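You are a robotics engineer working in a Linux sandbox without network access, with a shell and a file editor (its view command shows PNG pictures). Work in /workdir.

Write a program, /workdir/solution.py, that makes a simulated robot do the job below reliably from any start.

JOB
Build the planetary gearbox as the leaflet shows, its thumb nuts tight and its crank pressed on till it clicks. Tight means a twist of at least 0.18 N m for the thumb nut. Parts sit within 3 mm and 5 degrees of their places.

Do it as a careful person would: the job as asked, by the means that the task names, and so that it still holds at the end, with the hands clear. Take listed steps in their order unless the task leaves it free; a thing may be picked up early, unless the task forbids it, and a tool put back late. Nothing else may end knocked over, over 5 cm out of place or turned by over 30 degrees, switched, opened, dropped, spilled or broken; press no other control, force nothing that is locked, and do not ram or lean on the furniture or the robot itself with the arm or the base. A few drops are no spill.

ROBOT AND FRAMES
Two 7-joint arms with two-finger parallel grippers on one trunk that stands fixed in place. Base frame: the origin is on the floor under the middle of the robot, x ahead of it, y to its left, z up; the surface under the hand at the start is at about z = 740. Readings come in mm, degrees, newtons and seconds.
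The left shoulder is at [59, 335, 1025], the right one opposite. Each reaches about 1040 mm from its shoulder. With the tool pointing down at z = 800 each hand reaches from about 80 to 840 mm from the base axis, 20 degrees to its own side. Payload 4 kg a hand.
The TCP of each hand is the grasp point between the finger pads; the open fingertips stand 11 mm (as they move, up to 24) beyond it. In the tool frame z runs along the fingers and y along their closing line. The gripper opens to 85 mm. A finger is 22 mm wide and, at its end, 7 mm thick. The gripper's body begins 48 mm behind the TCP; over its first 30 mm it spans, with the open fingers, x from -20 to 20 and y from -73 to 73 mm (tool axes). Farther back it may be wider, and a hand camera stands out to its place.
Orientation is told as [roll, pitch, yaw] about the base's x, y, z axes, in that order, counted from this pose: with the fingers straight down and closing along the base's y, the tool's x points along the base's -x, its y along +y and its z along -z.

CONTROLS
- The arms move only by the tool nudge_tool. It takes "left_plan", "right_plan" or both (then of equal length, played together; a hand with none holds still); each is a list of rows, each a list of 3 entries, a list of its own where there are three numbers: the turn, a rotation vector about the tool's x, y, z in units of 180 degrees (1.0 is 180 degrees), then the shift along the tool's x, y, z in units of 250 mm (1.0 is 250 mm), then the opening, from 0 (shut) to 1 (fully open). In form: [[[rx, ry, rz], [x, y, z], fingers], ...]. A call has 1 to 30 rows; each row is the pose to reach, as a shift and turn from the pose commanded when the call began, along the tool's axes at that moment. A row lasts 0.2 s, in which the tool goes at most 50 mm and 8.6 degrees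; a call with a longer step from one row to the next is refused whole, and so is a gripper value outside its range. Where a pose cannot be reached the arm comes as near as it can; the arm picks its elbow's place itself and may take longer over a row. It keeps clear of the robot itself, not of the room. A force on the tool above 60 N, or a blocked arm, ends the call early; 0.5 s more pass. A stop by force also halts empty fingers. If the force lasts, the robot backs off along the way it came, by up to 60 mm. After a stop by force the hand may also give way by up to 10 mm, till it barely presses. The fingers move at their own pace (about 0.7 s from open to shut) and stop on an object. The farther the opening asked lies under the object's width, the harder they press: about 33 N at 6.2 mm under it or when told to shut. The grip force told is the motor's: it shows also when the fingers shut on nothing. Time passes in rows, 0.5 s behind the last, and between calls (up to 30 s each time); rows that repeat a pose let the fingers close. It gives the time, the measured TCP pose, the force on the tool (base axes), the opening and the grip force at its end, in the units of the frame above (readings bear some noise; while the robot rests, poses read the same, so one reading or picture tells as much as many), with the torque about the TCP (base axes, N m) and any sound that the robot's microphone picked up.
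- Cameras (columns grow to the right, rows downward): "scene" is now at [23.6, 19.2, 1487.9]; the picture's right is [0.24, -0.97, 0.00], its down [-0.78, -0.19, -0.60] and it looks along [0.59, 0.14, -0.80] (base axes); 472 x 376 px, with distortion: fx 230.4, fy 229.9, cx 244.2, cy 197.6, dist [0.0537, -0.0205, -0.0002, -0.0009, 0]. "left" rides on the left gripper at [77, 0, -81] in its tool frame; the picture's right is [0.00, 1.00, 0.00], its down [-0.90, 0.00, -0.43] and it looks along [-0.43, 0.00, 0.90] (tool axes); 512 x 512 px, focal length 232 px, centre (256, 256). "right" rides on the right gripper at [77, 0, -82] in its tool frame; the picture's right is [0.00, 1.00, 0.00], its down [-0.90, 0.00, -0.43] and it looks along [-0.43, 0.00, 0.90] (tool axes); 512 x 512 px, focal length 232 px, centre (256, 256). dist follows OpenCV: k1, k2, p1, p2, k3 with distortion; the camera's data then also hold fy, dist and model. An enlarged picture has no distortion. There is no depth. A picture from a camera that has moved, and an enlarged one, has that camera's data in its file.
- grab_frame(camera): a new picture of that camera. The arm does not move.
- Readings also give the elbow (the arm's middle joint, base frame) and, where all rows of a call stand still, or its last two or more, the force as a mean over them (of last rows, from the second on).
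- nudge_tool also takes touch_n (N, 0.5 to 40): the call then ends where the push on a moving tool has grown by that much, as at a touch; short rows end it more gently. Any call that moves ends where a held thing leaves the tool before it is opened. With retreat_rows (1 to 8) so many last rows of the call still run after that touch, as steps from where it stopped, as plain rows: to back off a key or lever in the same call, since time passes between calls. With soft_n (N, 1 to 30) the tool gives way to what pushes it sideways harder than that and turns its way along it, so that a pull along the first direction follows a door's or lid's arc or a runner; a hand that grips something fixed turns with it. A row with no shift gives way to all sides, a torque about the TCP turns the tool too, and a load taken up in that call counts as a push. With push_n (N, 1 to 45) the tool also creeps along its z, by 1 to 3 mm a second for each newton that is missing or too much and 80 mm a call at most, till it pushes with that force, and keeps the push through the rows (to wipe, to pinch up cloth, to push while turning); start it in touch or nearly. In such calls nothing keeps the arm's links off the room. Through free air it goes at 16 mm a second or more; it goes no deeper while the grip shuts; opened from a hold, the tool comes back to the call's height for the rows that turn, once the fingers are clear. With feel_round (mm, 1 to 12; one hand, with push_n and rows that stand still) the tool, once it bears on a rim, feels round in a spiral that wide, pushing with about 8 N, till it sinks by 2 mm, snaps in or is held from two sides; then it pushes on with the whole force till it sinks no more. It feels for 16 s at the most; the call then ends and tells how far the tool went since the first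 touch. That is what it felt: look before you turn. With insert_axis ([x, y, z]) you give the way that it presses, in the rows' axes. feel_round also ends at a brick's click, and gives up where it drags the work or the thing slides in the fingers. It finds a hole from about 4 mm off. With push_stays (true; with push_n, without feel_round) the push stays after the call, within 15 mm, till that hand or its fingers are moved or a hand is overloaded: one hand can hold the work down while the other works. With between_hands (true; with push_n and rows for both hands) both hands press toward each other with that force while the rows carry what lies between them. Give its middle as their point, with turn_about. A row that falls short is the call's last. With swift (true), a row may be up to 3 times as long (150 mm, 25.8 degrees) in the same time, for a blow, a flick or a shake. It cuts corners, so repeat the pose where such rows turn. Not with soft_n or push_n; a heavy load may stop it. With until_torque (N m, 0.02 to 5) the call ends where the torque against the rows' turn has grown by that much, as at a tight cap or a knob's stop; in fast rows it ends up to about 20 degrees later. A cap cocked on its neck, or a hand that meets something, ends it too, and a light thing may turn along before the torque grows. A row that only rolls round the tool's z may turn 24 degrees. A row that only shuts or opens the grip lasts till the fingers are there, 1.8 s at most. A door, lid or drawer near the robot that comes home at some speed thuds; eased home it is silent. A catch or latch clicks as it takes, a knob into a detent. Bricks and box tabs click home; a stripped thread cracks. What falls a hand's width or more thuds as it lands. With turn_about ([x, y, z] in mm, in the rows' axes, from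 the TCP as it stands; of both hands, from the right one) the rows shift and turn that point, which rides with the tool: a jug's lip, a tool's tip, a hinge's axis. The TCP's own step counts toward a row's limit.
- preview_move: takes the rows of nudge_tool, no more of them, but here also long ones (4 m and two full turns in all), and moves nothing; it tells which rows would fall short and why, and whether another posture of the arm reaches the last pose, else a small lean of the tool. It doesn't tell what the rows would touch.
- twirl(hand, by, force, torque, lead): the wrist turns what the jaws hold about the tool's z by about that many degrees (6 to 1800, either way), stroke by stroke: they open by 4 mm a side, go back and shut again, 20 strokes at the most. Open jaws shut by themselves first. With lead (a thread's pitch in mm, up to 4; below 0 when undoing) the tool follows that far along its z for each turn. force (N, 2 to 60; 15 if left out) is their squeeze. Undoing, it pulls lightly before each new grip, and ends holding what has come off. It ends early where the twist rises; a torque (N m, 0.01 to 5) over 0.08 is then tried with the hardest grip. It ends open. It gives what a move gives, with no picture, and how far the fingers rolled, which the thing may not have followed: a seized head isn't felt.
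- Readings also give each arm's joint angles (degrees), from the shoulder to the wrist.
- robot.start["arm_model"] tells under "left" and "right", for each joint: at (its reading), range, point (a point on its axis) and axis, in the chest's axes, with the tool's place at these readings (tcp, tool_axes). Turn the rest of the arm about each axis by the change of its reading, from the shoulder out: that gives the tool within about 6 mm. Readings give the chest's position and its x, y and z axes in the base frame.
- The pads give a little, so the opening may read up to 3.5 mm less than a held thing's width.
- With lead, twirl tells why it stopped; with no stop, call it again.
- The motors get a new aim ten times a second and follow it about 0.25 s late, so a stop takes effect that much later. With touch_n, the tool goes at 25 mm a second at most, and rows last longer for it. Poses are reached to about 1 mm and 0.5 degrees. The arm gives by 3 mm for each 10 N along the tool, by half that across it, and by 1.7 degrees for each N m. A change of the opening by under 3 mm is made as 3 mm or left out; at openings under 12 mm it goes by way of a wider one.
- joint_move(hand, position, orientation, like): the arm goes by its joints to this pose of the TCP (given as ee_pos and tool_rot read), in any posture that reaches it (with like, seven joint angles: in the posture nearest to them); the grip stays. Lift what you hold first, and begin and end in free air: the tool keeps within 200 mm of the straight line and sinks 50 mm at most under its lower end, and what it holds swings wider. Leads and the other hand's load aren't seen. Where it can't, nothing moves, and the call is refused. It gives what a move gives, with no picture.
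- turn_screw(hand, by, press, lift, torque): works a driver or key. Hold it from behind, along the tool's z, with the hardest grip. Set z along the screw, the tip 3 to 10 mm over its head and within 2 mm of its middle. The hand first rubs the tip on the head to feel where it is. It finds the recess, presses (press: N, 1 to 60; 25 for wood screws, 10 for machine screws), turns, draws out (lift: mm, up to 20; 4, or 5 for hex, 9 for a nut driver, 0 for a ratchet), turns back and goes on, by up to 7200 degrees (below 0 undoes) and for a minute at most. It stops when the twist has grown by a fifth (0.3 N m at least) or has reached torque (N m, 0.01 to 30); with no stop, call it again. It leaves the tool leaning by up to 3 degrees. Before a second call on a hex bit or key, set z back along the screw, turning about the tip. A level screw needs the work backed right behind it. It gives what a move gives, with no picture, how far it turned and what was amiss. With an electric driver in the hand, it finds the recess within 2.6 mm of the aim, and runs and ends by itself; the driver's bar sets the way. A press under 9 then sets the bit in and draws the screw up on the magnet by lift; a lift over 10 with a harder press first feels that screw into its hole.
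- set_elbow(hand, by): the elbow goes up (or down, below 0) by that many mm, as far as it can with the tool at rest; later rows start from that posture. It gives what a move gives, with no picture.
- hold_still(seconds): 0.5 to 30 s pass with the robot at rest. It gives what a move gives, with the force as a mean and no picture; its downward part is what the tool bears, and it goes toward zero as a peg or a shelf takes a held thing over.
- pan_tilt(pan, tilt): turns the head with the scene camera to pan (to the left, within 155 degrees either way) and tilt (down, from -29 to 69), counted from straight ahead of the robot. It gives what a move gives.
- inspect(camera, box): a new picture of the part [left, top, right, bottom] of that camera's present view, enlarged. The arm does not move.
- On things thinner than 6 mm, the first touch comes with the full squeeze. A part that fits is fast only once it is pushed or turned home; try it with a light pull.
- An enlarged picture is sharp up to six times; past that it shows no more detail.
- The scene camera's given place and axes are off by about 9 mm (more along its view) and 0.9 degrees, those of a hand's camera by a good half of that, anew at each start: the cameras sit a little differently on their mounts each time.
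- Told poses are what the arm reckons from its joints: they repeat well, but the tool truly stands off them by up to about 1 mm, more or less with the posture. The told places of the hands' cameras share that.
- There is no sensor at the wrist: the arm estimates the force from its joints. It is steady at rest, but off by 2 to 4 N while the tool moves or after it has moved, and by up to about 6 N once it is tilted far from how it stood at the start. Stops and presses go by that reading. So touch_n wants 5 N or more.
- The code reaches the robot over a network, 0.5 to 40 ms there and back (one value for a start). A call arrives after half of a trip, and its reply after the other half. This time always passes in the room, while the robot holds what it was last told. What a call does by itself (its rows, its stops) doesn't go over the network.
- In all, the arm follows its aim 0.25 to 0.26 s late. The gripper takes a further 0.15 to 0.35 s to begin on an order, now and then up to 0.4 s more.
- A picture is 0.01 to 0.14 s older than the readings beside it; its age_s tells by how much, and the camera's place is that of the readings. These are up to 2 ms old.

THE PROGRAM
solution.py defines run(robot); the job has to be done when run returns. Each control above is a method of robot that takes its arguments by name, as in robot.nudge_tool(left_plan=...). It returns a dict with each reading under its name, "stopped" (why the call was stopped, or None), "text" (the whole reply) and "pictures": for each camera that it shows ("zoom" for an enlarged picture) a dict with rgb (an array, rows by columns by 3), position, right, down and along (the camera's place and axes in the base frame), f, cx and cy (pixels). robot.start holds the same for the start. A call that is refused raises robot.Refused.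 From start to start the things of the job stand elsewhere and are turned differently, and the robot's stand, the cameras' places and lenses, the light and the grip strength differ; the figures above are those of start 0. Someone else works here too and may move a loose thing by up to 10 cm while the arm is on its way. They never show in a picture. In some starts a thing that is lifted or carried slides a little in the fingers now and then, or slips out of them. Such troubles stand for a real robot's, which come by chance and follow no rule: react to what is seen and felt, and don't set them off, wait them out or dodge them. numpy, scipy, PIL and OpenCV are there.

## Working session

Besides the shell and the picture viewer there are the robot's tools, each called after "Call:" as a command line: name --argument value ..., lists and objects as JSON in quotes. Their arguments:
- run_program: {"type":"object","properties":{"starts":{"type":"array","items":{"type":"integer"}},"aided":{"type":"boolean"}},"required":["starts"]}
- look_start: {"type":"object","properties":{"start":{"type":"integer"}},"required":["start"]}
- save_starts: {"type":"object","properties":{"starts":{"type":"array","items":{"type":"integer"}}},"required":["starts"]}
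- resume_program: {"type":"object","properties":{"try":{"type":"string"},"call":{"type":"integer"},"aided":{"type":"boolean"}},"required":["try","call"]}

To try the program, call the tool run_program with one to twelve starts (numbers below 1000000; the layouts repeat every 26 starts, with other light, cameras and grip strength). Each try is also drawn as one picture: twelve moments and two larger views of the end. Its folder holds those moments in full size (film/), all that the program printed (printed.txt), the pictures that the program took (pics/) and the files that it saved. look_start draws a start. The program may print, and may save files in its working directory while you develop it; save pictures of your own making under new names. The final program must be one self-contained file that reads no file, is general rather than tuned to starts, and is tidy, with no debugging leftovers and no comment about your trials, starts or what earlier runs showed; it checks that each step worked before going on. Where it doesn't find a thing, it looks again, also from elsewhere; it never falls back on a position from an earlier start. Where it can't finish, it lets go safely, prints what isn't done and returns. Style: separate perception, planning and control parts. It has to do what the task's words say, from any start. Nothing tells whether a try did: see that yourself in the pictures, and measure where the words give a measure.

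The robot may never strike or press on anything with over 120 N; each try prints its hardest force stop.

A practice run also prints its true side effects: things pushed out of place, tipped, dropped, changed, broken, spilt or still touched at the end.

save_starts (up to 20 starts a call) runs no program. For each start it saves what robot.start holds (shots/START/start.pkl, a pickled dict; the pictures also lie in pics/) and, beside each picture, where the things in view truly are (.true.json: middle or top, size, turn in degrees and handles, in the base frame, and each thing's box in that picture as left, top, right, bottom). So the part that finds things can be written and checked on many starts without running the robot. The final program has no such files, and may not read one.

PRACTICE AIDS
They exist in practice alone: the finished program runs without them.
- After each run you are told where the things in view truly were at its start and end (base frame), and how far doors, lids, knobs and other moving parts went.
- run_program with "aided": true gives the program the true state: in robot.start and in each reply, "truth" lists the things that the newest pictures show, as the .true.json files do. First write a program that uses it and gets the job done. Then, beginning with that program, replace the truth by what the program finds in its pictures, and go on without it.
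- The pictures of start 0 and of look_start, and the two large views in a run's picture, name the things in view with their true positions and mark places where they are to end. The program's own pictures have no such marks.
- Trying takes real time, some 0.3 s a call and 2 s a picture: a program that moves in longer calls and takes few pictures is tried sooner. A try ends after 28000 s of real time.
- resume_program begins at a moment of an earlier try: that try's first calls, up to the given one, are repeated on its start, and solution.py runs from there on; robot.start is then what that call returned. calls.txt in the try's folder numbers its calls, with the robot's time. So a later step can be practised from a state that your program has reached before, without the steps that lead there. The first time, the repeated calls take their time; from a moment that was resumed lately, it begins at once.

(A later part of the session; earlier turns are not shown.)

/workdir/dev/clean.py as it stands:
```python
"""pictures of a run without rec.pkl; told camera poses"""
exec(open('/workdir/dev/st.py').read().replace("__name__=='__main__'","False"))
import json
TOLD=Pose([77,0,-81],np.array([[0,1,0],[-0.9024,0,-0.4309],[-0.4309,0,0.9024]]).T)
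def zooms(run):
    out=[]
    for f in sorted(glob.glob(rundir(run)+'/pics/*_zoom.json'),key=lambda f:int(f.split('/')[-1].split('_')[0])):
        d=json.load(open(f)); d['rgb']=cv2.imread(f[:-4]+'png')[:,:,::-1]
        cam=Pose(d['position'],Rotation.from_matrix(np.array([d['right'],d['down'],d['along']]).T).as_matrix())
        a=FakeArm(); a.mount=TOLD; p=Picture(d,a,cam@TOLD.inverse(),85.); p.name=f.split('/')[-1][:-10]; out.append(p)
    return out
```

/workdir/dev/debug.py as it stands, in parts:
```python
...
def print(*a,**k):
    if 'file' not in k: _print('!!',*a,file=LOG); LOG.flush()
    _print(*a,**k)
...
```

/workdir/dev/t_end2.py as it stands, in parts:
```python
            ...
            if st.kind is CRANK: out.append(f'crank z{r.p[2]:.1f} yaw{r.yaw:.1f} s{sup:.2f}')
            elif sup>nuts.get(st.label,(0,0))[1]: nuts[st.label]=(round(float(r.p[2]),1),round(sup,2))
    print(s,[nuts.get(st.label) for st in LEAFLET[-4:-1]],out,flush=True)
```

```bash
cd /workdir && sed -e "s/            elif sup>nuts/            if st.kind is NUT and sup>.55: print('  pic',k,st.label,round(float(r.p[2]),1),'sup',round(sup,2),'base sup',round(best[1],2),'base lean',round(b.lean,1))\n            if st.kind is NUT and sup>nuts/" dev/t_end2.py > dev/t_end3.py; (OMP_NUM_THREADS=1 timeout 300 python3 -u dev/t_end3.py 66 > /tmp/e1.txt 2>&1 & OMP_NUM_THREADS=1 timeout 300 python3 -u dev/t_end3.py 70 > /tmp/e2.txt 2>&1; wait); cat /tmp/e1.txt /tmp/e2.txt; grep -c slipped runs/043_*/printed.txt | tr '\n' ' '; cat runs/043_*/printed.txt | sed 's/^[^:]*: //' | sed -E 's/the (bush|spacer|carrier|thumb nut|bridge|sun gear|ring gear|bearing|crank|planet gear)/X/' | sort | uniq -c; cmp solution.py /tmp/solution_043.py && echo final-unchanged
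```

```text
  pic 3 thumb nut 1 56.3 sup 0.74 base sup 0.53 base lean 0.3
  pic 3 thumb nut 3 56.7 sup 0.78 base sup 0.53 base lean 0.3
  pic 5 thumb nut 1 56.6 sup 0.73 base sup 0.5 base lean 0.4
  pic 5 thumb nut 2 61.9 sup 0.88 base sup 0.5 base lean 0.4
  pic 5 thumb nut 3 56.4 sup 0.75 base sup 0.5 base lean 0.4
  pic 6 thumb nut 1 56.2 sup 0.74 base sup 0.55 base lean 0.3
  pic 6 thumb nut 2 57.5 sup 0.55 base sup 0.55 base lean 0.3
  pic 6 thumb nut 3 56.7 sup 0.81 base sup 0.55 base lean 0.3
  pic 7 thumb nut 3 56.8 sup 0.77 base sup 0.44 base lean 0.8
  pic 8 thumb nut 1 57.3 sup 0.79 base sup 0.53 base lean 0.5
  pic 8 thumb nut 2 56.3 sup 0.75 base sup 0.53 base lean 0.5
  pic 8 thumb nut 3 56.8 sup 0.59 base sup 0.53 base lean 0.5
66 [(57.3, 0.79), (61.9, 0.88), (56.7, 0.81)] ['crank z63.8 yaw-0.0 s0.77', 'crank z62.9 yaw-0.0 s0.73', 'crank z63.6 yaw-0.9 s0.81']
  pic 3 thumb nut 1 55.8 sup 0.78 base sup 0.5 base lean 1.2
  pic 3 thumb nut 2 57.2 sup 0.56 base sup 0.5 base lean 1.2
  pic 3 thumb nut 3 55.6 sup 0.77 base sup 0.5 base lean 1.2
  pic 5 thumb nut 1 56.0 sup 0.81 base sup 0.5 base lean 1.2
  pic 5 thumb nut 2 57.6 sup 0.8 base sup 0.5 base lean 1.2
  pic 5 thumb nut 3 55.7 sup 0.75 base sup 0.5 base lean 1.2
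  pic 6 thumb nut 1 55.9 sup 0.77 base sup 0.53 base lean 1.2
  pic 6 thumb nut 3 55.7 sup 0.84 base sup 0.53 base lean 1.2
  pic 7 thumb nut 3 54.4 sup 0.85 base sup 0.42 base lean 1.6
  pic 8 thumb nut 1 57.1 sup 0.87 base sup 0.52 base lean 0.7
  pic 8 thumb nut 2 56.8 sup 0.8 base sup 0.52 base lean 0.7
  pic 8 thumb nut 3 56.5 sup 0.62 base sup 0.52 base lean 0.7
70 [(57.1, 0.87), (57.6, 0.8), (54.4, 0.85)] ['crank z62.4 yaw0.8 s0.83', 'crank z60.9 yaw0.6 s0.70', 'crank z63.9 yaw-0.2 s0.88']
runs/043_start49/printed.txt:2 runs/043_start62/printed.txt:3 runs/043_start65/printed.txt:1 runs/043_start66/printed.txt:0 runs/043_start70/printed.txt:2 runs/043_start73/printed.txt:1 runs/043_start79/printed.txt:2 runs/043_start82/printed.txt:1 runs/043_start85/printed.txt:0 runs/043_start90/printed.txt:1      10 The gearbox is built.
      1 X does not go onto its seat
      3 X has slid in the fingers
      2 X is not where it was
      1 X lies the other way round
     13 X slipped out of the fingers
      1 the fingers met something at X
      4 the fingers missed X
      1 there is no way to take X
final-unchanged
```

```bash
cd /workdir && python3 -c "import solution; print(callable(solution.run))"
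```

```text
True
```

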